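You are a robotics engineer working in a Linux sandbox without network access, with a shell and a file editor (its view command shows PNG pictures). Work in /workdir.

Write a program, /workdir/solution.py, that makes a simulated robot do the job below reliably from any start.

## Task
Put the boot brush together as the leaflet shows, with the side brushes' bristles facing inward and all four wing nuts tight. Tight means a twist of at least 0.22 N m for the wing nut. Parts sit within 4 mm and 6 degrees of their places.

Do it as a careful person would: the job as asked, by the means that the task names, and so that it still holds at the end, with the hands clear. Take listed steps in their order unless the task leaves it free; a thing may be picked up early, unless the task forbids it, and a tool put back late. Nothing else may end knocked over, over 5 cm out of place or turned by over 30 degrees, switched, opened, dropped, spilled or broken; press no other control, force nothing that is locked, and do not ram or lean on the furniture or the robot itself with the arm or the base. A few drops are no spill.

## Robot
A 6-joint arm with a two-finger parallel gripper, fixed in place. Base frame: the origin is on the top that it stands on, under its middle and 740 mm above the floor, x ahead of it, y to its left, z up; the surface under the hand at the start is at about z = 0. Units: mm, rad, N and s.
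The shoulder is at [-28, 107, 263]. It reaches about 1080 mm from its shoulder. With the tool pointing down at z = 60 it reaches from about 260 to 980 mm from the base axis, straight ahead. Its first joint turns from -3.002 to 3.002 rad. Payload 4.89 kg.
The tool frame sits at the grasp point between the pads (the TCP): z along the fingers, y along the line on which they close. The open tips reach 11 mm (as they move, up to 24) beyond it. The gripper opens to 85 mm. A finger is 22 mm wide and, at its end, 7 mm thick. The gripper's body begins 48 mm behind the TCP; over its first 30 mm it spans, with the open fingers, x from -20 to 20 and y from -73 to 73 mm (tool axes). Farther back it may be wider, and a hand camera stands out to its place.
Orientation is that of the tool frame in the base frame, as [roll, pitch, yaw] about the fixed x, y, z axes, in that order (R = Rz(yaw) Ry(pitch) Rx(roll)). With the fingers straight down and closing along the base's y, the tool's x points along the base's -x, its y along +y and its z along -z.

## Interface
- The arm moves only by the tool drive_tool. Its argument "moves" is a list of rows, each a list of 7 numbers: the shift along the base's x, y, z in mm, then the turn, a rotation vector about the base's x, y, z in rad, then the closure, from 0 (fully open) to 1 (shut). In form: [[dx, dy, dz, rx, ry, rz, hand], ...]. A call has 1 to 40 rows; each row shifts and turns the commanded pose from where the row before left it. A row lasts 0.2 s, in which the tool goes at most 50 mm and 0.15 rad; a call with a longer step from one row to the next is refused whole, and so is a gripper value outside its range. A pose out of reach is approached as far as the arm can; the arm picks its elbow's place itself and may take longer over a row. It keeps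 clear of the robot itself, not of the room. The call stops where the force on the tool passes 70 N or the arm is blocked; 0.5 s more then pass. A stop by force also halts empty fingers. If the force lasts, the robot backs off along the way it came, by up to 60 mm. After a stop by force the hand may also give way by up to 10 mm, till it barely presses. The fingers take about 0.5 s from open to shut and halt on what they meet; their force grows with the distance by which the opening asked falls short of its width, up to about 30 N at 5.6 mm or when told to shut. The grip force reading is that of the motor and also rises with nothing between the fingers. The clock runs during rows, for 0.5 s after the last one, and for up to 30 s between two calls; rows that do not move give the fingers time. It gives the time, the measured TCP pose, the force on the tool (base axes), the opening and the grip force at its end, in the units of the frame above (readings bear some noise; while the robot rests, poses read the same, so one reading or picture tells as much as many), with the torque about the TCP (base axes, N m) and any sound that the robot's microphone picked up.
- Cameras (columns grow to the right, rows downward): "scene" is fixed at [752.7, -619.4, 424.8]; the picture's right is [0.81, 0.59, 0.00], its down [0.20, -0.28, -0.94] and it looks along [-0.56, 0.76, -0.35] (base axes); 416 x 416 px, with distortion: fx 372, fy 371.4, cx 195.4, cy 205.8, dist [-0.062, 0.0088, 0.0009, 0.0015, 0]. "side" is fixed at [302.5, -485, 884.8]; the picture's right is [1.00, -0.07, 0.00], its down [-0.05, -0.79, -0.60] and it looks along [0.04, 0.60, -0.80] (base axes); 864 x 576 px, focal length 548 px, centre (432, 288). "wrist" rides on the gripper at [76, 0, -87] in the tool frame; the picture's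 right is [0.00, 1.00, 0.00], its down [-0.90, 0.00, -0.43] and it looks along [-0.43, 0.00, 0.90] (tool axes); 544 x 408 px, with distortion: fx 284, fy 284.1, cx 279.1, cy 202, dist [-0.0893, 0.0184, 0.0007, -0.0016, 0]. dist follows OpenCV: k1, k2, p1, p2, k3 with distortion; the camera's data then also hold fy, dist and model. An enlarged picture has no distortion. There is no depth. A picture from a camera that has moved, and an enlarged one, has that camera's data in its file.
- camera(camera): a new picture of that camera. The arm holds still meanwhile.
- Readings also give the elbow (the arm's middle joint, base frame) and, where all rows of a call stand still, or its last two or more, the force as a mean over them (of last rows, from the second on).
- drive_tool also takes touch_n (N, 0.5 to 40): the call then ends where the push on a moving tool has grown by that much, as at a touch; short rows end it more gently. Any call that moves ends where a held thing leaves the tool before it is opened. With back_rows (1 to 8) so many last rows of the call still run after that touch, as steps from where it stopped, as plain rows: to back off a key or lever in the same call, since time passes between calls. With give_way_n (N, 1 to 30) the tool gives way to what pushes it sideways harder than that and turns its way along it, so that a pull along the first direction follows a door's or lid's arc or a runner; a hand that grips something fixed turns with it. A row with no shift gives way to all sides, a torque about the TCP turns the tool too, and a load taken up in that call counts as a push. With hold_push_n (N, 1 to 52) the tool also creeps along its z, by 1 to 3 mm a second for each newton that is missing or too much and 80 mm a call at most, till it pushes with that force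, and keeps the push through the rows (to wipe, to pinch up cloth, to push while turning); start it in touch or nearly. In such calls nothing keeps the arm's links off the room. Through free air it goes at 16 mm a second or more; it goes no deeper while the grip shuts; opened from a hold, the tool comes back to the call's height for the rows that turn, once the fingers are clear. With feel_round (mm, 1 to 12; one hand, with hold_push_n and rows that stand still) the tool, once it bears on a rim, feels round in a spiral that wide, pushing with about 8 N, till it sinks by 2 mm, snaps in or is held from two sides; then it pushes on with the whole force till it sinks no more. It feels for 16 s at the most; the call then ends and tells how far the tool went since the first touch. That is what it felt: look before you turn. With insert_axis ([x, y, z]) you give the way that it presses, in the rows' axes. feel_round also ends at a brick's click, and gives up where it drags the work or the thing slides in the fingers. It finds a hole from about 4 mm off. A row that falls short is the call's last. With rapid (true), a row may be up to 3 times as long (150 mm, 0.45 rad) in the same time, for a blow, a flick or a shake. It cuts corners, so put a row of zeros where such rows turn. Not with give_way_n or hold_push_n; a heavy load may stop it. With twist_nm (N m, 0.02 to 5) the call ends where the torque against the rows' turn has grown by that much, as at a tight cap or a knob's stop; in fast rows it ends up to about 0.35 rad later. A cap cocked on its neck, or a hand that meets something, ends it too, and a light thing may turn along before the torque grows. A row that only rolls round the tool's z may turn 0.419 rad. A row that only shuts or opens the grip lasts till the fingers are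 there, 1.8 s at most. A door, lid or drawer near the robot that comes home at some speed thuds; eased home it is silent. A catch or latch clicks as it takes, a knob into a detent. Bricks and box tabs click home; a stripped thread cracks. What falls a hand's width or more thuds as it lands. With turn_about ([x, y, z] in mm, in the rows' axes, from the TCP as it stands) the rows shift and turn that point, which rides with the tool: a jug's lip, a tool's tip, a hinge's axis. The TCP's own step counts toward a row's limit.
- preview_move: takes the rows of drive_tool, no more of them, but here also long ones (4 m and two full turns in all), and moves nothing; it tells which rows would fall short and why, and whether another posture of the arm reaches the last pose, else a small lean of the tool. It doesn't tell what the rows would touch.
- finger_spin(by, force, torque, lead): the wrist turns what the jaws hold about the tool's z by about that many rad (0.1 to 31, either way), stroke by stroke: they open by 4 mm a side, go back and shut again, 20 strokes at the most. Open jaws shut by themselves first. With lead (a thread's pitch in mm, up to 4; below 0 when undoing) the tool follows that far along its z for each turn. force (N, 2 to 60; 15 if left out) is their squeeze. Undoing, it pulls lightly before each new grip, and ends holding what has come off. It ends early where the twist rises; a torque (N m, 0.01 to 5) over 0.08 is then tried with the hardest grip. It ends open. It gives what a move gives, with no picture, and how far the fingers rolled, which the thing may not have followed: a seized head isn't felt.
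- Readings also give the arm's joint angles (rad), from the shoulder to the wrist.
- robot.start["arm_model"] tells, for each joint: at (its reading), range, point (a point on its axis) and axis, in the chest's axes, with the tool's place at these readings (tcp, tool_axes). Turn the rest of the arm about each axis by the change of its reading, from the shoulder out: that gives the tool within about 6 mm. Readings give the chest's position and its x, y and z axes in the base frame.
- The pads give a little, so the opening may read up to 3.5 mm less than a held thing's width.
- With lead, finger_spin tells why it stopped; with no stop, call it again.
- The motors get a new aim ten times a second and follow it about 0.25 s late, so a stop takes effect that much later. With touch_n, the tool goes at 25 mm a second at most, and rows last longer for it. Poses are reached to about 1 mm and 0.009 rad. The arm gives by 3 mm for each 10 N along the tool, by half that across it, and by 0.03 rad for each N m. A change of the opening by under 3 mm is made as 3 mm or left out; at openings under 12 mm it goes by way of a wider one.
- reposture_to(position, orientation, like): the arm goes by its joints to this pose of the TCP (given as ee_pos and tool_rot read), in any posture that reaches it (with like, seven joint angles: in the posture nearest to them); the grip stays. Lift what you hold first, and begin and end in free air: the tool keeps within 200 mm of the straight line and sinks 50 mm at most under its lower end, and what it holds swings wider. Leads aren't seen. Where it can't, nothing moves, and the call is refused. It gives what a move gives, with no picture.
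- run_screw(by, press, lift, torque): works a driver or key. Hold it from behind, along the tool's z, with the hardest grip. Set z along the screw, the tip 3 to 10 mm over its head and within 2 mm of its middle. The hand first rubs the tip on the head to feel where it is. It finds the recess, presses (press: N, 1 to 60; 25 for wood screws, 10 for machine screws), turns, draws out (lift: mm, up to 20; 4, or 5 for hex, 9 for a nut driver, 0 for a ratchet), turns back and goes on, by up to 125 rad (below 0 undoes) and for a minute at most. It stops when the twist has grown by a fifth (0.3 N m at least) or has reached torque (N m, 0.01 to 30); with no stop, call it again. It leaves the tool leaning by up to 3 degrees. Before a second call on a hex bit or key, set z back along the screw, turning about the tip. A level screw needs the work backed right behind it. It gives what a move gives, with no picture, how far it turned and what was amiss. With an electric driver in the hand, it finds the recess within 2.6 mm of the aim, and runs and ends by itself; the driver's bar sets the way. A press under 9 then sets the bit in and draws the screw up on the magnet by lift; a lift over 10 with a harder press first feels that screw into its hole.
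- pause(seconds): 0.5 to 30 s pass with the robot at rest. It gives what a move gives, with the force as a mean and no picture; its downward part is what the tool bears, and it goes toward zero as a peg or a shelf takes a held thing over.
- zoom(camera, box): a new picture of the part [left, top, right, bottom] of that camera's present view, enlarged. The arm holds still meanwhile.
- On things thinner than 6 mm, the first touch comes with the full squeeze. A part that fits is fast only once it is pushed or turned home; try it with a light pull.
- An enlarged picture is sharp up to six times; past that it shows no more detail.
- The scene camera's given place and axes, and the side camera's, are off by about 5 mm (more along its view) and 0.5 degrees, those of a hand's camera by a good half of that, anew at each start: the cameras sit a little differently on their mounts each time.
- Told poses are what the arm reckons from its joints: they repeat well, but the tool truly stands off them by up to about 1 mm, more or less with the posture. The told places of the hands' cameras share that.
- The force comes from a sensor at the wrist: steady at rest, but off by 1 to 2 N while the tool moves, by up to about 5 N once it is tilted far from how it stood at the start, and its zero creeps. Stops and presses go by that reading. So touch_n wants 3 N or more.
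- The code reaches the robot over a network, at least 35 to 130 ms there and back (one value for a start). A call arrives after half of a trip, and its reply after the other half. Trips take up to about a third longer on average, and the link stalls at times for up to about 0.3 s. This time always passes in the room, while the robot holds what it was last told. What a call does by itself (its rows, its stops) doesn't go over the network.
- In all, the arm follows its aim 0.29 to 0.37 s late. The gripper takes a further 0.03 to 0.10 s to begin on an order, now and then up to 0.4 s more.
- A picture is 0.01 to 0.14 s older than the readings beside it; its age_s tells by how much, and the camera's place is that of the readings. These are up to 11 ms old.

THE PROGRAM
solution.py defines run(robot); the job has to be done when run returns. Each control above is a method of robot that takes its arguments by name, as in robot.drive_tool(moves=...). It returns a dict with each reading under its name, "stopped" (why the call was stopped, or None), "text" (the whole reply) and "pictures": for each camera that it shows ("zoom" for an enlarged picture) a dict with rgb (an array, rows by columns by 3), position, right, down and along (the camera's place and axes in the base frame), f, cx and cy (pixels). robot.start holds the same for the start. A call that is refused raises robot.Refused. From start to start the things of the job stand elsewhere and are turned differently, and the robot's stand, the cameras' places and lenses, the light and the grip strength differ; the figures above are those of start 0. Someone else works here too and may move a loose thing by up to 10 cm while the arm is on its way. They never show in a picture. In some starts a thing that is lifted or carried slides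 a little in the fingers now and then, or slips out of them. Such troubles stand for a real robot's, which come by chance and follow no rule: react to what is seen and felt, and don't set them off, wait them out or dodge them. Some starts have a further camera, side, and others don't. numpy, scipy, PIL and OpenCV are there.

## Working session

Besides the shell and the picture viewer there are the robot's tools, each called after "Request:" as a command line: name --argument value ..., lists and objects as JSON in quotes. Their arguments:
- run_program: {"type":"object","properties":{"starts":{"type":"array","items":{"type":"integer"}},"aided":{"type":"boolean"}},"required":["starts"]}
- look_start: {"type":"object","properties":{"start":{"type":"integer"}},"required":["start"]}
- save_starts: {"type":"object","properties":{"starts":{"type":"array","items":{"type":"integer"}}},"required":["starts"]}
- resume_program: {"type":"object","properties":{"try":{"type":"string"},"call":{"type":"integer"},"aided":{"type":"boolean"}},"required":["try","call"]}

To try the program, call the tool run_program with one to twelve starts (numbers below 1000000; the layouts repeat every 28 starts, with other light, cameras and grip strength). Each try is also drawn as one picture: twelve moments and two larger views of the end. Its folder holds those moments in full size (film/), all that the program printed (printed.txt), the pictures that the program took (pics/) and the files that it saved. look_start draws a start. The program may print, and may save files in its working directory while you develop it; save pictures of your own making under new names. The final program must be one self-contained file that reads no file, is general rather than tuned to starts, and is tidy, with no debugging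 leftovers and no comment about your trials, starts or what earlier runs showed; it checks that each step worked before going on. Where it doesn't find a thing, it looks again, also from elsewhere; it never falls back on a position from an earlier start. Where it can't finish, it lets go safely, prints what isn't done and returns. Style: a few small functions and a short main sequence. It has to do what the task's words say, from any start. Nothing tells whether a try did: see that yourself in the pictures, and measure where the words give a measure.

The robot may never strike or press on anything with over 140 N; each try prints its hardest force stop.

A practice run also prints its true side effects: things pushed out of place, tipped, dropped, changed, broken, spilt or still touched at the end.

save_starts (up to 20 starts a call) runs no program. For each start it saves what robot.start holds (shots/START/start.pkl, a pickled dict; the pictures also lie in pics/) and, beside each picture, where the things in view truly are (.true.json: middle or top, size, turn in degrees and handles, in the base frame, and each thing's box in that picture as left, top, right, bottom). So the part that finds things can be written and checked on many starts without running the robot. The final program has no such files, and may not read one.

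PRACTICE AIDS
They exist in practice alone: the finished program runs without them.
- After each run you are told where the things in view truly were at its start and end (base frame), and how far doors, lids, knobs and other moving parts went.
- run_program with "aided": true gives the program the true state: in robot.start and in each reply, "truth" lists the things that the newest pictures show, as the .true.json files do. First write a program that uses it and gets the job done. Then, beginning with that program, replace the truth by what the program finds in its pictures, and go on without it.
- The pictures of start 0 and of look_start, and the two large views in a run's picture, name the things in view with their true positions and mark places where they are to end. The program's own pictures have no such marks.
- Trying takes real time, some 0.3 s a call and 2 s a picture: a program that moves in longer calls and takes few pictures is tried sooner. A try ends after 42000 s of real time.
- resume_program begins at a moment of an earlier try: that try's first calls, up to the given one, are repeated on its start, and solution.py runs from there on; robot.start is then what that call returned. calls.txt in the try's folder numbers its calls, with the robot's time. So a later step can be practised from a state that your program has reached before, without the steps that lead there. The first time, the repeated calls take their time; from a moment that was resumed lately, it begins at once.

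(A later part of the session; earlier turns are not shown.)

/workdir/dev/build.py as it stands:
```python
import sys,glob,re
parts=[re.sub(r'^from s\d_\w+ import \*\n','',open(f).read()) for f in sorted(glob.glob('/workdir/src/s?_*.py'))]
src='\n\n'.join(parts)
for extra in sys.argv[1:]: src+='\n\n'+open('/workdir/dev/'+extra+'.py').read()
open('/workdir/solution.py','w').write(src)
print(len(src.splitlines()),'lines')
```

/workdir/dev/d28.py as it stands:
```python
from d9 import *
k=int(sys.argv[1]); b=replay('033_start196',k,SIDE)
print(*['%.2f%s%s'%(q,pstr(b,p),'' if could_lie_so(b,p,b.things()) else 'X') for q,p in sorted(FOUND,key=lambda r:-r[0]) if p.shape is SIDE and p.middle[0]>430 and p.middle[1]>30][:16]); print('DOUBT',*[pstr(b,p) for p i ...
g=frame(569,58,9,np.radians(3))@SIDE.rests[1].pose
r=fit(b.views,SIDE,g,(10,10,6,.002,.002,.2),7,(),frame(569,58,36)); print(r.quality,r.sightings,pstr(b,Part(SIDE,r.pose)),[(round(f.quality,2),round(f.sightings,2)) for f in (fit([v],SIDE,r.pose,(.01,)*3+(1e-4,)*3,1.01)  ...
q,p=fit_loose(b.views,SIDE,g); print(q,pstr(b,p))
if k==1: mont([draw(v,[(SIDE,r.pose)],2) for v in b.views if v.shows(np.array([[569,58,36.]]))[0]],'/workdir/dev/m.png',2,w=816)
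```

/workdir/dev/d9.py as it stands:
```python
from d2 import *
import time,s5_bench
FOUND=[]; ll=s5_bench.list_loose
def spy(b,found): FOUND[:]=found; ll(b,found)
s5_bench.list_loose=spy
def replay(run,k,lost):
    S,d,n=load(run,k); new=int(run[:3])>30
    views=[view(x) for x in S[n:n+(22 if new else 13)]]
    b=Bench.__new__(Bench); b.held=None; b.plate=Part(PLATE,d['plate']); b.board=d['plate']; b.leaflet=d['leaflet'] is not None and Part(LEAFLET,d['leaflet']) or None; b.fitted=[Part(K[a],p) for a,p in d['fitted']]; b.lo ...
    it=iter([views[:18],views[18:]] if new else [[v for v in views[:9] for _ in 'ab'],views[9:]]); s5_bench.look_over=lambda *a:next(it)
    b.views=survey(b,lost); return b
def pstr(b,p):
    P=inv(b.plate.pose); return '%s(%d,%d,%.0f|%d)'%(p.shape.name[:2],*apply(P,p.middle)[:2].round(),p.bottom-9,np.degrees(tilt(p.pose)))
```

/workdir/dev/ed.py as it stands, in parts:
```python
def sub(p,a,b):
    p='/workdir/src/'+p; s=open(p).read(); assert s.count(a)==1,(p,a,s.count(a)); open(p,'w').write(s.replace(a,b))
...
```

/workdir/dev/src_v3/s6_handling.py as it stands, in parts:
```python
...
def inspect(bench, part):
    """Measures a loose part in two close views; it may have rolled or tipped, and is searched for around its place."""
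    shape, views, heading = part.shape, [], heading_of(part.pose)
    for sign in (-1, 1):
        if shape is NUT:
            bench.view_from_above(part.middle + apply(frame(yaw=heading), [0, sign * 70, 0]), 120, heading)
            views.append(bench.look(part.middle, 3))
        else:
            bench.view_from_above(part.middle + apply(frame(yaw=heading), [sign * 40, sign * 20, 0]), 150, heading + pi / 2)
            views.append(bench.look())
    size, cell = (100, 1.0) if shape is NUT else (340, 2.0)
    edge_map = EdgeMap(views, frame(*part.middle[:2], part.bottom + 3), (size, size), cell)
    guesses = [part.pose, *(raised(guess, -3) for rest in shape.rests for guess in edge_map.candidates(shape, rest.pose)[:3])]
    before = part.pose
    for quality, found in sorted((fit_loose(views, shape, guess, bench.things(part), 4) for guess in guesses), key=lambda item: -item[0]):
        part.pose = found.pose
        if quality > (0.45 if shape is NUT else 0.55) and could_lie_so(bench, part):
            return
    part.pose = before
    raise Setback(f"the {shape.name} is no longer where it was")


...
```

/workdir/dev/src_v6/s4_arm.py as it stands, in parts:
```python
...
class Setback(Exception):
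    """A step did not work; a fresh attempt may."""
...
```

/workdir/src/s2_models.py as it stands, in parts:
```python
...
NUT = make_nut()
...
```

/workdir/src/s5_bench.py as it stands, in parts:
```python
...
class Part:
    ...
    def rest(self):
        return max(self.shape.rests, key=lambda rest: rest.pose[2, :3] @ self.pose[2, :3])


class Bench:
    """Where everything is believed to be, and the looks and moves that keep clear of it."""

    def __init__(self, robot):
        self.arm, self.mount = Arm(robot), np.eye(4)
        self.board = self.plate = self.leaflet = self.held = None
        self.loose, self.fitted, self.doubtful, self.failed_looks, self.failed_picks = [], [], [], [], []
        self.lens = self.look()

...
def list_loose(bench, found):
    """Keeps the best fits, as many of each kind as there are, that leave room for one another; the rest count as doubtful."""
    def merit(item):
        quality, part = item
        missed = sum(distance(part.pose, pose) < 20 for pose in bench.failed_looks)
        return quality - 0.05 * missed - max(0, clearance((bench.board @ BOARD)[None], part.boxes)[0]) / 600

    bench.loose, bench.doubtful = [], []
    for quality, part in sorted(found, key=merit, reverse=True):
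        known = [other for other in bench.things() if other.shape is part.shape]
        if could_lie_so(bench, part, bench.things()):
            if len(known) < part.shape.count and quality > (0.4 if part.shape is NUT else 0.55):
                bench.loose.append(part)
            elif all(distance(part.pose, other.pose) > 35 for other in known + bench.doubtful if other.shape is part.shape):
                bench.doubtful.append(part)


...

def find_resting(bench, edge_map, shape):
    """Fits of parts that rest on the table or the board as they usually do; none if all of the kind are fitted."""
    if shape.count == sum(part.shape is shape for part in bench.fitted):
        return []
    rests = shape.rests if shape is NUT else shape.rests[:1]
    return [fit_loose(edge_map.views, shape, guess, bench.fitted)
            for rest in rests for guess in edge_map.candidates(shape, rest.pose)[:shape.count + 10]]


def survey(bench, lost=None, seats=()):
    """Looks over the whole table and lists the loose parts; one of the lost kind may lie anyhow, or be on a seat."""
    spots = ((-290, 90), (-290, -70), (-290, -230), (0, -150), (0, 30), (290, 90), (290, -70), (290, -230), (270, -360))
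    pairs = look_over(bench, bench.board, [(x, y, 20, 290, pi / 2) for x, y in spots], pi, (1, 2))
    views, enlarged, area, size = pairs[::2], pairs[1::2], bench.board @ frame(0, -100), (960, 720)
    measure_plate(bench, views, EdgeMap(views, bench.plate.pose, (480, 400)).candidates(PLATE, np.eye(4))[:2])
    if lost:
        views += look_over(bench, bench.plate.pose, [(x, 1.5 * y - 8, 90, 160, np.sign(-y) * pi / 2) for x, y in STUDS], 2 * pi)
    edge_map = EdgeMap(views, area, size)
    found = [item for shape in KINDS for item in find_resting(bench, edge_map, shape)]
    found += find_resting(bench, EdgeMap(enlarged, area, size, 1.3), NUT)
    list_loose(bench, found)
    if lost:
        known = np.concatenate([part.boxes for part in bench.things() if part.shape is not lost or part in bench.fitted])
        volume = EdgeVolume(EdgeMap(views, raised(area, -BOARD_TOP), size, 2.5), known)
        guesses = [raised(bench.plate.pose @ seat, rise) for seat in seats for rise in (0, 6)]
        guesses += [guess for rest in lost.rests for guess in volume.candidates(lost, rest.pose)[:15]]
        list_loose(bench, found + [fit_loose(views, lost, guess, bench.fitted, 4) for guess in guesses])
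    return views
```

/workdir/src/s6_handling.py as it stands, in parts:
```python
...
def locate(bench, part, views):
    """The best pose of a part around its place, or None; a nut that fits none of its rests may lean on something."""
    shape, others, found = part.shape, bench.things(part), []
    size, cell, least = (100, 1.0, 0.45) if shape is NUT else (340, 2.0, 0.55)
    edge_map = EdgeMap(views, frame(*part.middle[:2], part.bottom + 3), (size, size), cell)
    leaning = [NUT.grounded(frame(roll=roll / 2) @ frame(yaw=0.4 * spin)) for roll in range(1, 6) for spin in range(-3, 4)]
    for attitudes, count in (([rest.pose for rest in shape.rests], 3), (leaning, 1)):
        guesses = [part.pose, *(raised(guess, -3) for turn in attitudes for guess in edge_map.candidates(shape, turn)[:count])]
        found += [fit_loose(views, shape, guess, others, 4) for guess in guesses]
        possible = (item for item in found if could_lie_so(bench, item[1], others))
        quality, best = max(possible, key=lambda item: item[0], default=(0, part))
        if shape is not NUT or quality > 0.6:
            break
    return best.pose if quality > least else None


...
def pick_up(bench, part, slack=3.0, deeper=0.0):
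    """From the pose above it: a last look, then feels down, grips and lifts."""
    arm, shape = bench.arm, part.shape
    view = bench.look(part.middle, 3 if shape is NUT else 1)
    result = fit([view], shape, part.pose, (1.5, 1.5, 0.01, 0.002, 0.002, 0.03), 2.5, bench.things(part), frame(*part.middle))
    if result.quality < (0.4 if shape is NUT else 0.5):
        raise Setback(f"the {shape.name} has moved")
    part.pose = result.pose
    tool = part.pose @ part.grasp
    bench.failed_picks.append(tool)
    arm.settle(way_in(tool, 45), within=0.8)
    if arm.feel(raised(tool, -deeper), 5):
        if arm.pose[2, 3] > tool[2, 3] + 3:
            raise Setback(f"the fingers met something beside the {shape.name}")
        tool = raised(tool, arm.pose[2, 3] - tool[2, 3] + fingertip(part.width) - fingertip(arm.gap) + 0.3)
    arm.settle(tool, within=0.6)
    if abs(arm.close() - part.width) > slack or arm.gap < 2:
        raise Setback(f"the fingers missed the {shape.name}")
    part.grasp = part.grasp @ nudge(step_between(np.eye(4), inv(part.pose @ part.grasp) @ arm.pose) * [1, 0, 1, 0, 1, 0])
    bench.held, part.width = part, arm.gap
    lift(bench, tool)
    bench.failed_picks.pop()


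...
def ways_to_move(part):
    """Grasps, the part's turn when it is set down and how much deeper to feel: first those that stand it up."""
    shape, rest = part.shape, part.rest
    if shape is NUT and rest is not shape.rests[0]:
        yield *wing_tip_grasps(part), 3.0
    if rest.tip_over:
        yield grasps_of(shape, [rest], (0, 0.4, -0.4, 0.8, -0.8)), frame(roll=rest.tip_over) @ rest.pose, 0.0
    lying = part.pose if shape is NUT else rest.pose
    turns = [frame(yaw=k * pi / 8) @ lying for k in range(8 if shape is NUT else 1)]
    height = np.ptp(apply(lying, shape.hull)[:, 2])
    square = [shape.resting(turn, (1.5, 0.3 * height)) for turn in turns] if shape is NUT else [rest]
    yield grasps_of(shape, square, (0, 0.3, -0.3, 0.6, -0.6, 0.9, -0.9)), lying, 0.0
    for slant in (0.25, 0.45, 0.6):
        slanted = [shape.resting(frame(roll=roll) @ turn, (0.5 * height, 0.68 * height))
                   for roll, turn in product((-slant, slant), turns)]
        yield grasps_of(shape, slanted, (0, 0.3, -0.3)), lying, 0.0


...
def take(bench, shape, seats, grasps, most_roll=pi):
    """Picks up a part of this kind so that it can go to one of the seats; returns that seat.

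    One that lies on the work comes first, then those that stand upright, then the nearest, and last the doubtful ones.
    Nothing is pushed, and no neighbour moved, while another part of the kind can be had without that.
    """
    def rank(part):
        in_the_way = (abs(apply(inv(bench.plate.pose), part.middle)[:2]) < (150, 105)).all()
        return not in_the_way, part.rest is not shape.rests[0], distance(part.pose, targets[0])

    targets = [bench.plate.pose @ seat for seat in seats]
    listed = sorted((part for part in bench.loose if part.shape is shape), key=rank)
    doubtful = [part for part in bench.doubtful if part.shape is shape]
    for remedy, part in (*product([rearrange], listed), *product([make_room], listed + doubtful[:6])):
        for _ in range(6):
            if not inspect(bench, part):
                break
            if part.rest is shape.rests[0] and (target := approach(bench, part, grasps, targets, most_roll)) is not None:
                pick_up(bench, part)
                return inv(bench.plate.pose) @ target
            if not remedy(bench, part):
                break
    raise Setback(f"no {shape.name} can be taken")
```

```bash
cd /workdir; cat src/s7_fitting.py src/s8_main.py; cat dev/hook.py
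```

```text
from s6_handling import *
# ---------------------------------------------------------------- putting the parts on

NUT_SEAT = 109.0
LEAD = 1.25 / (2 * pi)
TIGHT = 0.45
HUB_GRASPS = grasps_of(NUT, NUT.rests[:1], (0,))


def measure_hold(bench, view):
    """Finds how the held part sits in the fingers."""
    part = bench.held
    if abs(bench.arm.gap - part.width) > 3:
        raise Setback(f"the {part.shape.name} has slipped")
    pads, spread = view.tool @ frame(z=15), (5, 1.5, 1, 0.01, 0.04, 0.1 if part.shape is NUT else 0.02)
    result = max((fit([view], part.shape, view.tool @ inv(part.grasp), np.multiply(spread, wider), reach, pivot=pads)
                  for wider, reach in ((1, 3), (3, 10))), key=lambda f: f.quality)
    if result.quality < (0.4 if part.shape is NUT else 0.5):
        raise Setback(f"the {part.shape.name} has slid in the fingers")
    part.pose, part.grasp = result.pose, inv(result.pose) @ view.tool


def line_up(bench, seat):
    """Holds the part beside its studs, if possible outside the work, to see both in one picture."""
    for aside in sorted((-45, 45), key=lambda y: -norm(apply(seat, [0, y, 0])[:2] - [0, 90])):
        beside = bench.plate.pose @ raised(seat, STUD_TOP + 18 - seat[2, 3]) @ frame(y=aside)
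        if bench.go(beside @ bench.held.grasp):
            view = bench.look()
            measure_hold(bench, view)
            return measure_plate(bench, [view])
    raise Setback("there is no clear way to the studs")


def slide_on(bench, seat):
    """Lowers the held bar over its two studs or pins; tells whether it came down to its seat."""
    arm, bar = bench.arm, bench.held
    hole = apply(seat, [bar.shape.hole, 0, 0])
    entry = min(PINS, key=lambda pin: norm(pin[:2] - hole[:2]))[2] - seat[2, 3]

    def tool(height, x=0.0, y=0.0, twist=0.0):
        return bench.plate.pose @ seat @ frame(x, y, height, twist / bar.shape.hole) @ bar.grasp

    arm.move(tool(STUD_TOP + 18 - seat[2, 3]))
    arm.move(tool(entry + 18))
    for search in [(0, 0, 0), (1.3, 0, 0), (-1.3, 0, 0), (0, 1.3, 0), (0, -1.3, 0), (0, 0, 1.3), (0, 0, -1.3)]:
        arm.settle(tool(entry + 3, *search), bar.shape.hole)
        if not arm.feel(raised(arm.aim, -10), 12):
            for force, within in ((10, 2), (20, min(12, entry - 6))):
                arm.feel(raised(arm.aim, tool(-5)[2, 3] - arm.aim[2, 3]), force)
                if arm.pose[2, 3] < tool(within)[2, 3]:
                    return True
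            break
    arm.feel(raised(arm.aim, tool(entry + 18)[2, 3] - arm.aim[2, 3]), 25)
    return False


def confirm(bench, part, seat, view):
    """Counts the part as fitted if the view shows it on its seat."""
    target = bench.plate.pose @ seat
    fits = (fit([view], part.shape, target @ frame(yaw=yaw), (1, 1, 3, 0.01, 0.03, 0.03), 3, bench.fitted)
            for yaw in (np.arange(-3, 4) / 10 if part.shape is NUT else [0]))
    result = max(fits, key=lambda f: f.quality)
    if result.quality < 0.45 or distance(result.pose, target) > 3.5:
        raise Setback(f"the {part.shape.name} is not on its seat")
    count_fitted(bench, part, seat)


def count_fitted(bench, part, seat):
    part.pose = bench.plate.pose @ seat
    bench.loose.remove(part)
    bench.fitted.append(part)


def already_on(bench, shape, seats, rise):
    """A loose part that is on the studs, no more than `rise` above one of the seats, and that seat."""
    holes = np.array([[-shape.hole, 0, 0], [shape.hole, 0, 0]])
    for part, seat in product(bench.loose, seats):
        offset = inv(bench.plate.pose @ seat) @ part.pose
        if part.shape is shape and tilt(offset) < 0.25 and (abs(apply(offset, holes) - holes) < (3, 3, rise)).all():
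            return part, seat
    return None


def shows_hole(shape, grasp):
    x, _, z = max(apply(inv(grasp), [[x, 0, shape.height] for x in (-shape.hole, shape.hole)]), key=lambda p: p[0])
    return 30 < x < 71 + 0.14 * (z + 87)


def fit_bar(bench, shape, seats):
    if found := already_on(bench, shape, seats, 3):
        return count_fitted(bench, *found)
    grasps = [grasp for grasp in grasps_of(shape, shape.rests[:1], (0, 0.2, 0.4, 0.6)) if shows_hole(shape, grasp[0])]
    seat = take(bench, shape, seats, grasps)
    bar = bench.held
    for _ in range(3):
        line_up(bench, seat)
        if slide_on(bench, seat):
            let_go(bench)
            return confirm(bench, bar, seat, bench.look())
    raise Setback(f"the {shape.name} does not go onto its studs")


def measure_stud(bench, seat, view):
    """Corrects the plate's place by the stud's top, which is sought farther round only if it is clearly not where expected."""
    top = bench.plate.pose @ frame(*seat[:2, 3], STUD_TOP)
    fits = [fit([view], STUD, top @ frame(x, y), (1.5, 1.5, 0.01, 0.001, 0.001, 0.001), 1.5, [bench.held])
            for x, y in product((0, -2.2, 2.2), repeat=2)]
    result = fits[0] if fits[0].quality > 0.2 else max(fits, key=lambda f: f.quality)
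    if result.quality > 0.4:
        bench.move_plate(result.pose @ inv(top) @ bench.plate.pose)


def as_held(seat, nut):
    """The seat, turned by as much as the nut has turned in the fingers, so that the hand keeps its heading."""
    return seat @ frame(yaw=-np.arctan(np.tan(heading_of(nut.grasp))))


def start_thread(bench, seat):
    """Sets the held nut on its stud and turns it; lets go of it if the thread then holds against a pull."""
    arm, nut, entry = bench.arm, bench.held, STUD_TOP - NUT_SEAT

    def tool(height, turn=0.0):
        return bench.plate.pose @ as_held(seat, nut) @ frame(z=height, yaw=-turn) @ nut.grasp

    arm.settle(tool(entry + 24), 0, 0.8)
    view = bench.look(apply(bench.plate.pose @ seat, [0, 0, entry + 18]), 4)
    measure_hold(bench, view)
    measure_stud(bench, seat, view)
    arm.settle(tool(entry + 3), 0, 0.35)
    arm.feel(raised(arm.aim, -9), 5)
    height = arm.pose[2, 3] - tool(0)[2, 3] - 0.7
    arm.follow([tool(height - LEAD * turn, turn) for turn in np.linspace(0, 1.25 * pi, 30)], twist_nm=0.25)
    nut.pose = arm.pose @ inv(nut.grasp)
    if arm.feel(raised(arm.aim, 5), 5):
        bench.held = None
        arm.grip(46)
        arm.roll(-pi)
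    else:
        arm.move(raised(arm.aim, 20))


def run_down(bench, nut):
    """Turns a nut in half turns, with the pads on its hub, until the twist rises; returns the grasp."""
    arm = bench.arm
    grasp = min((grasp for grasp, _ in HUB_GRASPS), key=lambda grasp: abs(step_between(nut.pose @ grasp, arm.aim)[5]))
    for _ in range(16):
        arm.settle(nut.pose @ grasp, 0, 0.9)
        if abs(arm.grip(0) - 17) > 4:
            raise Setback("the fingers missed the wing nut's hub")
        height, turn = nut.pose[2, 3] - BOARD_TOP - NUT_SEAT, 1.2 - arm_state(arm.aim, arm.posture)[0][5]
        sink = np.clip(height, 0, LEAD * turn)
        if not arm.roll(turn, sink, 0.4 if height > 2 else 0.25, twist_nm=0.18):
            return grasp
        nut.pose = nut.pose @ frame(z=-sink, yaw=pi - turn)
        arm.grip(46)
        arm.roll(-pi)
    raise Setback("the wing nut turns without end")


def tighten(bench, nut, grasp):
    """Twists on in small steps, with the pads' edges against the wings, until two readings in a row say tight."""
    arm, twists = bench.arm, [0.0, bench.arm.twist]
    while len(twists) < 25 and min(twists[-2:]) < TIGHT:
        arm.roll(0.07 if twists[-1] < TIGHT else 0.02, stride=0.04)
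        twists.append(arm.twist)
    nut.pose = arm.pose @ frame(yaw=-0.48) @ inv(grasp)
    arm.roll(-0.1)
    arm.grip(46)
    arm.move(raised(arm.aim, 30))
    if min(twists[-2:]) < TIGHT:
        raise Setback("the wing nut does not come tight")


def fit_nut(bench, shape, seats):
    if found := already_on(bench, shape, seats, 12):
        nut, seat = found
        if (not inspect(bench, nut) or approach(bench, nut, HUB_GRASPS, [nut.pose], 0.14) is None
                or bench.arm.feel(raised(nut.pose @ nut.grasp, 2), 5)):
            raise Setback("the wing nut on the stud cannot be gripped")
    else:
        seat, nut = take(bench, shape, seats, HUB_GRASPS, -2.38), bench.held
        for _ in range(4):
            if bench.held:
                line_up(bench, as_held(seat, nut))
                start_thread(bench, seat)
        if bench.held:
            raise Setback("the thread does not catch")
    nut.pose = frame(*(bench.plate.pose @ seat)[:2, 3], nut.pose[2, 3], heading_of(nut.pose))
    tighten(bench, nut, run_down(bench, nut))
    seat = frame(*seat[:3, 3], heading_of(inv(bench.plate.pose) @ nut.pose))
    confirm(bench, nut, seat, bench.look(apply(bench.plate.pose @ seat, [0, 0, 10]), 3))
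from s7_fitting import *
# ---------------------------------------------------------------- the job

def seats_at(x, y, z, yaw=0.0, ways=2):
    return [frame(x, y, z, yaw + 2 * pi * k / ways) for k in range(ways)]


STEPS = [*((fit_bar, SOLE, seats_at(0, y, PLATE_TOP)) for y in (15, 63, -33)),
         *((fit_bar, RAIL, seats_at(x, 15, 22, pi / 2)) for x in (-105, 105)),
         *((fit_bar, SIDE, seats_at(x, 15, 52, np.sign(x) * pi / 2, 1)) for x in (-105, 105)),
         *((fit_bar, TOP, seats_at(x, 15, 97, pi / 2)) for x in (-105, 105)),
         *((fit_nut, NUT, seats_at(x, y, NUT_SEAT, ways=12)) for x, y in STUDS),
         (fit_bar, SCRAPER, seats_at(0, -72.5, PLATE_TOP))]


def put_back(bench):
    """Sets the held part down on a free place, or else on whatever lies below it."""
    arm, part = bench.arm, bench.held
    arm.feel(raised(arm.aim, max(0, 185 - arm.aim[2, 3])), 25)
    obstacles = bench.obstacles(part)
    for target in free_places(bench, part, part.rest.pose):
        tool = target @ part.grasp
        if (in_reach(tool, arm.posture) and bench.room(tool, part.width + 5, arm.posture, obstacles) > 0
                and bench.route(raised(tool, 45))):
            return set_down(bench, target)
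    arm.feel(raised(arm.aim, -arm.aim[2, 3]), 4)
    let_go(bench)


def free_hand(bench):
    """Puts back what the hand still holds and takes it up out of the way."""
    arm = bench.arm
    if bench.held and arm.grip(0) > 2.5:
        put_back(bench)
    if bench.held:
        bench.loose.remove(bench.held)
    bench.held = None
    arm.grip(np.clip(arm.gap + 5, 20, 85))
    arm.feel(way_in(arm.aim, np.clip(190 - arm.aim[2, 3], 0, 50)), 20)
    arm.feel(raised(arm.aim, max(0, 190 - arm.aim[2, 3])), 20)


def persist(bench, attempts, action):
    """Calls the action with the number of setbacks so far until it has none; tells whether it came to that."""
    for setbacks in range(attempts):
        try:
            action(setbacks)
            return True
        except (Setback, bench.arm.robot.Refused) as trouble:
            print(f"Setback: {trouble}")
    return False


def get_bearings(bench):
    views = find_plate(bench)
    calibrate(bench, views)
    find_leaflet(bench, views + survey(bench))


def do_step(bench, setbacks):
    step, shape, seats = STEPS[len(bench.fitted)]
    if setbacks:
        free_hand(bench)
        survey(bench, shape, seats)
    step(bench, shape, seats)


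def assemble(bench):
    while len(bench.fitted) < len(STEPS) and persist(bench, 7, lambda setbacks: do_step(bench, setbacks)):
        pass


def run(robot):
    bench = Bench(robot)
    if persist(bench, 3, lambda setbacks: get_bearings(bench)):
        assemble(bench)
    persist(bench, 3, lambda setbacks: free_hand(bench))
    missing = [shape.name for _, shape, _ in STEPS[len(bench.fitted):]]
    print(f"Not done; still to be fitted: {', '.join(missing)}." if missing else "The boot brush is assembled.")
import pickle, time as _time, traceback as _tb, sys as _sys
LOG=open('log.txt','w'); SHOTS=[]; TRUTH={}; STATE={}
np.set_printoptions(suppress=True,precision=2,linewidth=200)
def log(*a): print('%6.1f'%STATE.get('clock',0),*a,file=LOG,flush=True)
def caller(n=3):
    return '/'.join(f.name for f in _tb.extract_stack()[::-1] if f.name not in('caller','call','_fit','follow','run','_run','<module>','move','<listcomp>','<genexpr>','_init','_si','feel'))[:60].split('/main')[0]
class Spy:
    def __init__(s,r): s.r=r; s.start=r.start; s.Refused=r.Refused; s.n=0
    def __getattr__(s,name):
        def call(**kw):
            s.n+=1; out=getattr(s.r,name)(**kw); STATE['clock']=out.get('clock',STATE.get('clock',0)); STATE['last']=out
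            for t in out.get('truth') or []: TRUTH[(t['name'],tuple(np.round(np.array(t['centre'])/8)))]=t
            if name=='preview_move':
                if 'every row' not in out['text'] and STATE.get('clock')!=STATE.get('pv'): STATE['pv']=STATE.get('clock'); log('#%d preview'%s.n,out['text'][:150].replace('\n',' '))
            elif name not in('camera','zoom'):
                STATE['q']=out['joint angles']
                if STATE.get('quiet'): pass
                elif len(kw)>1 and name!='reposture_to' and 'run_down' not in caller() or 'tighten' in caller()[:12] and len(kw['moves'])==2 and out['wrist_torque'][2]>.4 or out['stopped'] or 'out of reach' in out['text'] or STATE.get('verbose'):
                    log('#%d'%s.n,name,{k:v for k,v in kw.items() if k not in('moves','like','position','orientation')},'->',(out['stopped'] or '')[:48],out['ee_pos'],'F',out['wrist_force'],'M',out['wrist_torque'],'gap',out['finger_gap'],out.get('sound') or '',caller())
            return out
        return call
_vinit=View.__init__
def _init(self,picture,tool,gap,mount):
    _vinit(self,picture,tool,gap,mount); self.id=len(SHOTS)
    p=dict(picture); p['rgb']=cv2.imencode('.jpg',p['rgb'][...,::-1],[1,96])[1]
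    SHOTS.append(dict(tag=caller(),pic=p,pose=tool,gap=gap,mount=mount,clock=STATE.get('clock'),truth=STATE['last'].get('truth'),fits=[]))
View.__init__=_init
_fit0=fit
def _fit(views,shape,guess,*a,**k):
    r=_fit0(views,shape,guess,*a,**k); c=caller()
    if c.split('/')[0] not in('survey','find_plate','find_leaflet','detect','fit_loose'):
        log('fit',shape.name,[v.id for v in views],'q %.2f'%r.quality,'d',step_between(np.eye(4),inv(guess)@r.pose)*[1,1,1,57.3,57.3,57.3],c.split('/')[:2])
        for v in views: SHOTS[v.id]['fits'].append((shape.name,r.pose,guess))
    return r
fit=_fit
_sinit=Setback.__init__
def _si(self,*a): log('SETBACK',*a,caller()); _sinit(self,*a)
Setback.__init__=_si
_survey=survey
def survey(b,*a):
    n=len(SHOTS); t=_time.process_time(); TRUTH.clear(); r=_survey(b,*a); P=b.plate.pose
    log('SURVEY shots %d cpu %.0f'%(n,_time.process_time()-t),' '.join(pstr(b,p) for p in b.loose if not a or p.shape is a[0]))
    if a and TRUTH: log('  TRUTH',' '.join('(%d,%d,%.1f|%d|%d)'%(*apply(inv(P),t['centre'])[:2].round(),t['foot_top_z'][0]-9,t['yaw']-np.degrees(heading_of(P)),t['tilt']) for t in TRUTH.values() if t['name']==a[0].name))
    for x in SHOTS[n:]: x['fits']+=[(p.shape.name,p.pose,p.pose) for p in b.loose]
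    dump(b,'survey%d.pkl'%n)
    return r
def pstr(b,p):
    P=inv(b.plate.pose); return '%s(%d,%d,%.1f|%d|%d)'%(p.shape.name[:4],*apply(P,p.middle)[:2].round(),p.bottom-9,np.degrees(heading_of(P@p.pose)),np.degrees(tilt(p.pose)))
_inspect=inspect
def inspect(b,part):
    n=len(SHOTS); r=_inspect(b,part); log('INSPECT' if r else 'INSPECT-FAILED',pstr(b,part),'shots',n)
    for x in SHOTS[n:]: x['fits'].append((part.shape.name,part.pose,part.pose))
    return r
_confirm=count_fitted
def count_fitted(b,part,*a):
    r=_confirm(b,part,*a); log('FITTED',part.shape.name,'call',b.arm.robot.n,'real %.0f'%(_time.time()-STATE['t0']))
    dump(b,'state%d.pkl'%len(b.fitted))
    return r
def dump(b,name):
    pickle.dump(dict(call=b.arm.robot.n,plate=b.plate.pose,mount=b.mount,leaflet=b.leaflet and b.leaflet.pose,loose=[(p.shape.name,p.pose) for p in b.loose],fitted=[(p.shape.name,p.pose) for p in b.fitted]),open(name,'wb'))
_rearrange=rearrange
def rearrange(b,part):
    was=pstr(b,part); r=_rearrange(b,part); log('REARRANGE',was,r,'gap',part.__dict__.get('width'),'->',pstr(b,part)); return r
_run=globals().get('run')
def run(robot):
    t0=STATE['t0']=_time.time()
    try: (globals().get('experiment') or _run)(Spy(robot))
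    except Exception as e: log(_tb.format_exc()); print('CRASH',repr(e)[:100])
    finally:
        pickle.dump(SHOTS,open('shots.pkl','wb')); print('real %.0f s, cpu %.0f s, sim %.0f s, %d pictures'%(_time.time()-t0,_time.process_time(),STATE.get('clock',0),len(SHOTS)))
_push=push_clear
def push_clear(b,part):
    r=_push(b,part); log('PUSH',pstr(b,part),r); return r
```

```bash
cd /workdir; cat src/s1_geometry.py src/s4_arm.py; cat runs/033_start196/printed.txt | head -40; ls runs | tail -20
```

```text
"""Assembles the boot brush.

The hand camera finds every part by matching a model of its edges. Poses are 4 x 4 matrices in the base
frame; lengths are in mm, angles in rad. The plate's frame has x along its long side, y away from the
scraper pins and z = 0 at its underside.
"""
from functools import cache
from itertools import islice, product
from types import SimpleNamespace

import cv2
import numpy as np
from numpy import pi
from numpy.linalg import inv, norm
from scipy.spatial.transform import Rotation


# ---------------------------------------------------------------- geometry

def frame(x=0.0, y=0.0, z=0.0, yaw=0.0, pitch=0.0, roll=0.0):
    pose = np.eye(4)
    pose[:3, :3] = Rotation.from_euler("xyz", [roll, pitch, yaw]).as_matrix()
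    pose[:3, 3] = x, y, z
    return pose


def nudge(change):
    """The pose for a shift and a rotation vector, or one for each row of them."""
    change = np.array(change, float)
    pose = np.tile(np.eye(4), (*change.shape[:-1], 1, 1))
    pose[..., :3, 3], pose[..., :3, :3] = change[..., :3], Rotation.from_rotvec(change[..., 3:]).as_matrix()
    return pose


def apply(pose, points):
    return np.asarray(points, float) @ pose[:3, :3].T + pose[:3, 3]


def unit(vectors):
    return vectors / np.maximum(norm(vectors, axis=-1, keepdims=True), 1e-9)


def step_between(start, end):
    """Shift and rotation vector, in base axes, that lead from one pose to another."""
    turn = Rotation.from_matrix(end[:3, :3] @ start[:3, :3].T).as_rotvec()
    return np.r_[end[:3, 3] - start[:3, 3], turn]


def stepped(pose, step):
    moved = nudge(step) @ pose
    moved[:3, 3] = pose[:3, 3] + step[:3]
    return moved


def raised(pose, by):
    return frame(z=by) @ pose


def distance(first, second):
    return norm(first[:3, 3] - second[:3, 3])


def is_alike(first, second):
    return distance(first, second) < 4 and norm(step_between(first, second)[3:]) < 0.1


def tilt(pose):
    return np.arccos(np.clip(pose[2, 2], -1, 1))


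def box(x, y, z):
    """A box between these bounds, as the matrix that maps the cube from -1 to 1 onto it."""
    bounds = np.array([x, y, z], float)
    return frame(*bounds.mean(1)) @ np.diag([*np.ptp(bounds, axis=1) / 2, 1])


def corners(boxes):
    return (boxes @ np.array(list(product((-1, 1), (-1, 1), (-1, 1), (1,)))).T)[:, :3].swapaxes(1, 2).reshape(-1, 3)


def faces(block):
    planes = np.c_[np.vstack([np.eye(3), -np.eye(3)]), -np.ones(6)] @ inv(block)
    return planes / norm(planes[:, :3], axis=1, keepdims=True)


def clearance(first, second):
    """For each of the first boxes, its least gap to the second ones along a separating axis."""
    a, b = np.broadcast_arrays(first[:, None, :3].swapaxes(2, 3), second[None, :, :3].swapaxes(2, 3))
    crossed = np.cross(unit(a[:, :, :3, None]), unit(b[:, :, None, :3])).reshape(*a.shape[:2], 9, 3)
    axes = unit(np.concatenate([a[:, :, :3], b[:, :, :3], crossed + 1e-6], 2))
    spans = np.abs(axes @ np.concatenate([a[:, :, :3], b[:, :, :3], b[:, :, 3:] - a[:, :, 3:]], 2).swapaxes(2, 3))
    return (spans[..., 6] - spans[..., :6].sum(-1)).max(2).min(1)
from s3_vision import *
# ---------------------------------------------------------------- the arm

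SHOULDER = np.array([60.0, 0.0, 263.0])
ROBOT_BODY = np.array([box((-120, 152), (-210, 135), (0, 100)), box((-5, 125), (-65, 65), (0, 330))])
NORMAL, FLIPPED = 1, -1


class Setback(Exception):
    """A step did not work; a fresh attempt may."""


def arm_state(tool, posture):
    """The six joint angles for this tool pose, and a frame at the wrist whose x leads to the fourth joint."""
    axis = tool[:3, 2]
    wrist = tool[:3, 3] - 242 * axis - SHOULDER
    swing = np.arctan2(wrist[1], wrist[0]) - np.arcsin(min(1, 134 / norm(wrist[:2])))
    ahead, left, up = frame(yaw=swing)[:3, :3].T
    link = posture * unit(np.cross(left, axis))
    out, rise = (wrist + 100 * link) @ ahead, (wrist + 100 * link) @ up
    span = np.clip(np.hypot(out, rise), 40, 816.9)
    elbow = np.arccos((span ** 2 - 425 ** 2 - 392 ** 2) / (2 * 425 * 392))
    lift = np.arctan2(out, rise) - np.arccos((425 ** 2 + span ** 2 - 392 ** 2) / (2 * 425 * span))
    bend = (lift + elbow - np.arctan2(link @ up, -link @ ahead) + 1.4) % (2 * pi) - 1.4
    roll = np.arctan2(np.cross(link, tool[:3, 0]) @ axis, link @ tool[:3, 0])
    joint = np.eye(4)
    joint[:3] = np.c_[link, left, np.cross(link, left), wrist + SHOULDER]
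    return np.array([swing, lift, elbow, bend, posture * np.arccos(axis @ left), roll]), joint


def in_reach(tool, posture):
    (swing, lift, elbow, bend, wrist, roll), joint = arm_state(tool, posture)
    meets_pole = swing > 0.55 and lift < -0.22
    return (abs(swing) < 2.9 and -1 < lift < 1.9 and 0.3 < elbow < 2.75 and -1.13 < bend < 4.7 and 0.25 < abs(wrist) < 2.9
            and abs(roll) < 3.02 and norm((joint[:3, 3] - SHOULDER)[:2]) > 150 and not meets_pole)


def wrist_boxes(tool, posture):
    return np.array([tool @ box((-42, 42), (-42, 42), (-290, -170)),
                     arm_state(tool, posture)[1] @ box((55, 145), (-180, 50), (-45, 45))])


def straight(start, end, stride=40.0):
    step = step_between(start, end)
    count = int(max(norm(step[:3]) / stride, norm(step[3:]) / 0.13)) + 1
    return [stepped(start, step * k / count) for k in range(1, count + 1)]


def arc(start, end, posture, inward):
    """A swing about the first joint, drawn inward on its way, that turns the last joint within its range."""
    change = arm_state(end, posture)[0] - arm_state(start, posture)[0]
    spin = change[0] - change[5]
    rest = step_between(start, frame(yaw=-spin) @ end)[3:]
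    first, last = (np.array([np.arctan2(y, x), np.hypot(x, y), z]) for x, y, z in (p[:3, 3] - SHOULDER for p in (start, end)))
    length = norm((last - first) * [max(first[1], last[1]), 1, 1]) + pi * abs(inward)
    count, path = int(max(length / 40, (abs(spin) + norm(rest)) / 0.13)) + 1, []
    for share in np.arange(1, count + 1) / count:
        angle, radius, height = first + (last - first) * share - [0, inward * np.sin(pi * share), 0]
        path.append(frame(yaw=spin * share) @ nudge([0, 0, 0, *rest * share]) @ start)
        path[-1][:3, 3] = SHOULDER + [radius * np.cos(angle), radius * np.sin(angle), height]
    return path


class Arm:
    """The robot's controls in terms of poses. `aim` is the commanded pose, `pose` the measured one."""

    def __init__(self, robot):
        self.robot, self.opening = robot, 85.0
        self.read(robot.start)
        self.aim = self.pose

    def read(self, reply):
        self.pose = frame(*reply["ee_pos"], *reply["tool_rot"][::-1])
        self.posture = NORMAL if reply["joint angles"][5] > 0 else FLIPPED
        self.gap, self.twist, self.stopped = reply["finger_gap"], reply["wrist_torque"][2], reply["stopped"]
        return reply

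    def rows(self, path):
        closure = float(np.clip(1 - self.opening / 85, 0, 1))
        return [[*step_between(start, end).tolist(), closure] for start, end in zip([self.aim, *path], path)]

    def can_follow(self, path):
        path = path[::-(len(path) // 40 + 1)][::-1]
        return "every row is in reach" in self.robot.preview_move(moves=self.rows(path))["text"]

    def follow(self, path, **stops):
        """Drives along the path; tells whether it came to the end."""
        for begin in range(0, len(path), 40):
            piece = path[begin:begin + 40]
            reply = self.read(self.robot.drive_tool(moves=self.rows(piece), **stops))
            self.aim = piece[-1]
            if self.stopped or "out of reach" in reply["text"]:
                self.aim = self.pose
                return False
        return True

    def run(self, path, **stops):
        if not self.follow(path, **stops):
            raise Setback(f"a move ended early ({self.stopped or 'out of reach'})")

    def move(self, goal, **stops):
        self.run(straight(self.aim, goal), **stops)

    def feel(self, goal, force):
        """Moves slowly toward the goal, and creeps the last bit; tells whether it met something on the way."""
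        path = straight(self.aim, goal, 1.5)
        return not self.follow(path[-9::-3][::-1] + path[-8:], touch_n=force)

    def settle(self, goal, lever=20.0, within=0.4):
        """Corrects the aim until the measured pose is true to the goal at `lever` mm from the TCP."""
        self.move(goal)
        for _ in range(6):
            error = step_between(self.pose, goal)
            if norm(error[:2]) + lever * max(0, abs(error[5]) - 0.003) < within and abs(error[2]) < 1:
                return
            self.move(stepped(self.aim, 0.7 * error))

    def grip(self, opening):
        self.opening = opening
        self.follow([self.aim])
        return self.gap

    def close(self):
        """Shuts the fingers in short steps, so that nothing is flicked away."""
        while self.opening > 16 and self.gap < self.opening + 2:
            self.grip(self.opening - 4.5)
        return self.grip(0)

    def roll(self, angle, sink=0.0, stride=0.4, **stops):
        """Turns the tool about its own z, clockwise from above, while it sinks; tells whether it came to the end."""
        count = int(abs(angle) / stride) + 1
        return self.follow([self.aim @ frame(z=sink * k / count, yaw=angle * k / count) for k in range(1, count + 1)], **stops)

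    def flip(self):
        angles = np.insert(arm_state(self.aim, -self.posture)[0], 2, 0)
        self.read(self.robot.reposture_to(position=self.aim[:3, 3].tolist(), like=angles.tolist(),
                                          orientation=Rotation.from_matrix(self.aim[:3, :3]).as_euler("xyz").tolist()))
1.05 side(-271,31,0.5|-90|0) r0
CRASH ValueError('min() iterable argument is empty')
real 827 s, cpu 382 s, sim 370 s, 76 pictures
030_start210
030_start212
030_start214
030_start216
030_start219
031_start182
031_start200
031_start207
031_start210
031_start214
031_start238
032_start228
032_start232
032_start236
032_start240
032_start244
032_start245
032_start266
033_start196
033_start214
```

```bash
cd /workdir/dev; cat ed.py; cat > p40.py <<'EOF'
from ed import *
sub(B,'''        return max(self.shape.rests, key=lambda rest: rest.pose[2, :3] @ self.pose[2, :3])
''','''        return max(self.shape.rests, key=lambda rest: rest.pose[2, :3] @ self.pose[2, :3])

    @property
    def is_upright(self):
        return self.rest is self.shape.rests[0]

    @property
    def shows_clearly(self):
        """Upright bars show more of their edges than nuts and fallen bars do."""
        return self.is_upright and self.shape is not NUT
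''')
sub(B,'quality > (0.4 if part.shape is NUT else 0.55):','quality > (0.55 if part.shows_clearly else 0.4):')
sub(B,'''def find_resting(bench, edge_map, shape):
    """Fits of parts that rest on the table or the board as they usually do; none if all of the kind are fitted."""''','''def find_resting(bench, edge_map, shape, may_have_fallen):
    """Fits of parts that rest on the table or the board; none if all of the kind are fitted."""''')
sub(B,'rests = shape.rests if shape is NUT else shape.rests[:1]','rests = shape.rests if may_have_fallen else shape.rests[:1]')
sub(B,'find_resting(bench, edge_map, shape)]','find_resting(bench, edge_map, shape, shape in (NUT, lost))]')
sub(B,'1.3), NUT)','1.3), NUT, True)')
sub(H,'size, cell, least = (100, 1.0, 0.45) if shape is NUT else (340, 2.0, 0.55)','size, cell = (100, 1.0) if shape is NUT else (340, 2.0)')
sub(H,'return best.pose if quality > least else None','return best.pose if quality > (0.55 if best.shows_clearly else 0.45) else None')
sub(H,'''    if result.quality < (0.4 if shape is NUT else 0.5):
        raise Setback(f"the {shape.name} has moved")''','''    if result.quality < (0.5 if part.shows_clearly else 0.4):
        raise Setback(f"the {shape.name} has moved")''')
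sub(H,'if shape is NUT and rest is not shape.rests[0]:','if shape is NUT and not part.is_upright:')
sub(H,'part.rest is not shape.rests[0], distance','not part.is_upright, distance')
sub(H,'if part.rest is shape.rests[0] and (target','if part.is_upright and (target')
EOF
python3 p40.py; time python3 d28.py 1; time python3 d28.py 2
```

```text
def sub(p,a,b):
    p='/workdir/src/'+p; s=open(p).read(); assert s.count(a)==1,(p,a,s.count(a)); open(p,'w').write(s.replace(a,b))
def between(p,a,b,new):
    p='/workdir/src/'+p; s=open(p).read(); i=s.index(a); j=s.index(b,i) if b else len(s); open(p,'w').write(s[:i]+new+s[j:])
def append(p,new): open('/workdir/src/'+p,'a').write(new)
G,M,V,A,B,H,F,R='s1_geometry.py s2_models.py s3_vision.py s4_arm.py s5_bench.py s6_handling.py s7_fitting.py s8_main.py'.split()
0.54si(292,47,0|89) 0.45si(177,29,-12|0)X 0.39si(142,163,2|99)X 0.39si(289,47,24|89)X 0.35si(98,163,-4|99) 0.28si(187,29,7|89)X
DOUBT si(42,-108,3|89) si(-255,-159,30|89) si(390,16,7|14) si(98,163,-4|99) si(368,14,17|82)
0.5261223090045865 7.048356858937864 si(293,47,1|90) [(0.0, 0.0), (0.0, 0.0), (0.0, 0.0), (np.float64(0.63), np.float64(0.59)), (np.float64(0.61), np.float64(1.0)), (np.float64(0.27), np.float64(0.89)), (np.float64(0.5), np.float64(0.87)), (np.float64(0.5), np.float64(1.0)), (np.float64(0.65), np.float64(0.46)), (np.float64(0.71), np.float64(0.28)), (0.0, 0.0), (np.float64(0.61), np.float64(0.96)), (np.float64(0.55), np.float64(1.0))]
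0.5265914032138383 si(293,47,1|90)
0.72si(164,-9,30|1)X 0.45si(292,47,0|89) 0.36si(141,162,3|99)X 0.35si(288,46,24|89)X 0.25si(135,137,-1|0) 0.23si(136,136,0|0)
DOUBT si(-254,-152,32|79) si(-231,-159,31|89) si(386,15,7|0) si(367,-5,20|97) si(-288,-157,32|89) si(368,14,20|81) si(-341,83,4|0) si(-42,114,-2|0) si(135,137,-1|0)
0.4702777778445275 6.921825356051295 si(292,47,0|90) [(0.0, 0.0), (0.0, 0.0), (0.0, 0.0), (np.float64(0.3), np.float64(0.56)), (np.float64(0.39), np.float64(1.0)), (np.float64(0.38), np.float64(0.89)), (np.float64(0.52), np.float64(0.87)), (np.float64(0.5), np.float64(1.0)), (np.float64(0.53), np.float64(0.48)), (np.float64(0.07), np.float64(0.16)), (0.0, 0.0), (np.float64(0.52), np.float64(0.96)), (np.float64(0.61), np.float64(1.0))]
0.4708686825413978 si(292,47,1|90)
real	2m22.132s
user	2m37.041s
sys	0m0.452s

real	2m30.343s
user	2m44.783s
sys	0m0.396s
```

```bash
cd /workdir; grep -v "^ *[0-9.]* fit " runs/033_start196/log.txt | cut -c1-230 | head -50
```

```text
  55.4 SURVEY shots 6 cpu 90 side(271,29,0.5|89|0) mud (270,-91,0.5|0|0) top (382,16,0.0|90|0) spac(-190,31,-0.7|89|0) spac(190,30,-0.6|89|0) side(-272,31,0.1|-90|0) sole(301,-220,-9.2|134|4) sole(-246,-162,-0.0|0|0) wing(-301,-89
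  91.3 INSPECT side(271,30,0.2|89|0) shots 24
 107.7 #65 drive_tool {'touch_n': 5} ->  [542.3, 59.8, 58.4] F [-0.7, -0.7, 0.9] M [0.14, -0.08, 0.03] gap 69.8  pick_up/test/persist/experiment/_run_code/_run_module_as_mai
 125.8 #78 drive_tool {'touch_n': 4} -> stopped in row 14: the force on the tool changed [568.3, 51.2, 57.5] F [-1.3, 2.2, -2.2] M [-0.06, -0.08, -0.08] gap 53.4  set_down/test/persist/experiment/_run_code/_run_module_as_ma
 130.9 #81 drive_tool {'touch_n': 15} ->  [568.6, 29.3, 70.9] F [-0.9, 2.9, -1.5] M [-0.03, -0.05, -0.03] gap 58.9  let_go/set_down/test/persist/experiment/_run_code/_run_modul
 137.1 #84 drive_tool {'touch_n': 20} ->  [568.3, -44.0, 113.8] F [-1.0, 2.5, -1.6] M [-0.01, -0.06, -0.06] gap 64.0  free_hand/test/persist/experiment/_run_code/_run_module_as_m
 142.5 #85 drive_tool {'touch_n': 20} ->  [568.4, -44.4, 189.5] F [-0.5, 2.8, -2.0] M [0.04, -0.03, -0.02] gap 64.0  free_hand/test/persist/experiment/_run_code/_run_module_as_m
 197.3 SURVEY shots 27 cpu 132 side(-273,31,-1.6|-90|4)
 233.2 INSPECT side(-271,31,0.5|-90|0) shots 49
 241.8 #141 drive_tool {'touch_n': 20} ->  [184.7, 360.1, 189.2] F [-0.6, 0.0, -0.4] M [0.01, -0.05, 0.01] gap 68.6  free_hand/experiment/_run_code/_run_module_as_main
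 242.7 #142 drive_tool {'touch_n': 20} ->  [184.7, 360.1, 189.1] F [-0.6, -0.2, -0.4] M [0.03, -0.05, 0.0] gap 68.6  free_hand/experiment/_run_code/_run_module_as_main
 246.5 INSPECT side(-271,31,-0.0|-90|0) shots 51
 268.2 #156 drive_tool {'touch_n': 5} ->  [159.5, 441.9, 56.6] F [-0.8, 1.0, 0.4] M [-0.13, -0.1, 0.04] gap 68.6  pick_up/test/persist/experiment/_run_code/_run_module_as_mai
 296.6 #172 drive_tool {'touch_n': 4} -> stopped in row 3: the force on the tool changed  [522.9, 47.5, 107.5] F [-0.6, 2.3, 3.4] M [0.22, 0.31, 0.22] gap 53.4  set_down/test/persist/experiment/_run_code/_run_module_as_ma
 302.2 #175 drive_tool {'touch_n': 15} ->  [538.2, 32.5, 120.4] F [-0.7, 1.2, -2.1] M [0.07, 0.16, 0.09] gap 58.9  let_go/set_down/test/persist/experiment/_run_code/_run_modul
 308.6 #178 drive_tool {'touch_n': 20} ->  [591.9, -19.8, 160.8] F [0.0, 1.7, -1.5] M [-0.03, 0.15, 0.23] gap 64.0  free_hand/test/persist/experiment/_run_code/_run_module_as_m
 311.7 #179 drive_tool {'touch_n': 20} ->  [591.6, -19.4, 188.6] F [-0.6, 1.0, -2.1] M [0.07, 0.16, 0.11] gap 64.0  free_hand/test/persist/experiment/_run_code/_run_module_as_m
 370.1 SURVEY shots 54 cpu 131 
 370.1 Traceback (most recent call last):
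  File "solution.py", line 1496, in run
    try: (globals().get('experiment') or _run)(Spy(robot))
         ~~~~~~~~~~~~~~~~~~~~~~~~~~~~~~~~~~~~~^^^^^^^^^^^^
  File "solution.py", line 1520, in experiment
    persist(b,1,test); free_hand(b)
    ~~~~~~~^^^^^^^^^^
  File "solution.py", line 1395, in persist
    action(setbacks)
    ~~~~~~^^^^^^^^^^
  File "solution.py", line 1515, in test
    part=min((p for p in b.loose if p.shape is shape),key=lambda p:distance(p.pose,target)); out=[]
ValueError: min() iterable argument is empty
```

```bash
cd /workdir; python3 dev/build.py hook e19
```

```text
1529 lines
```

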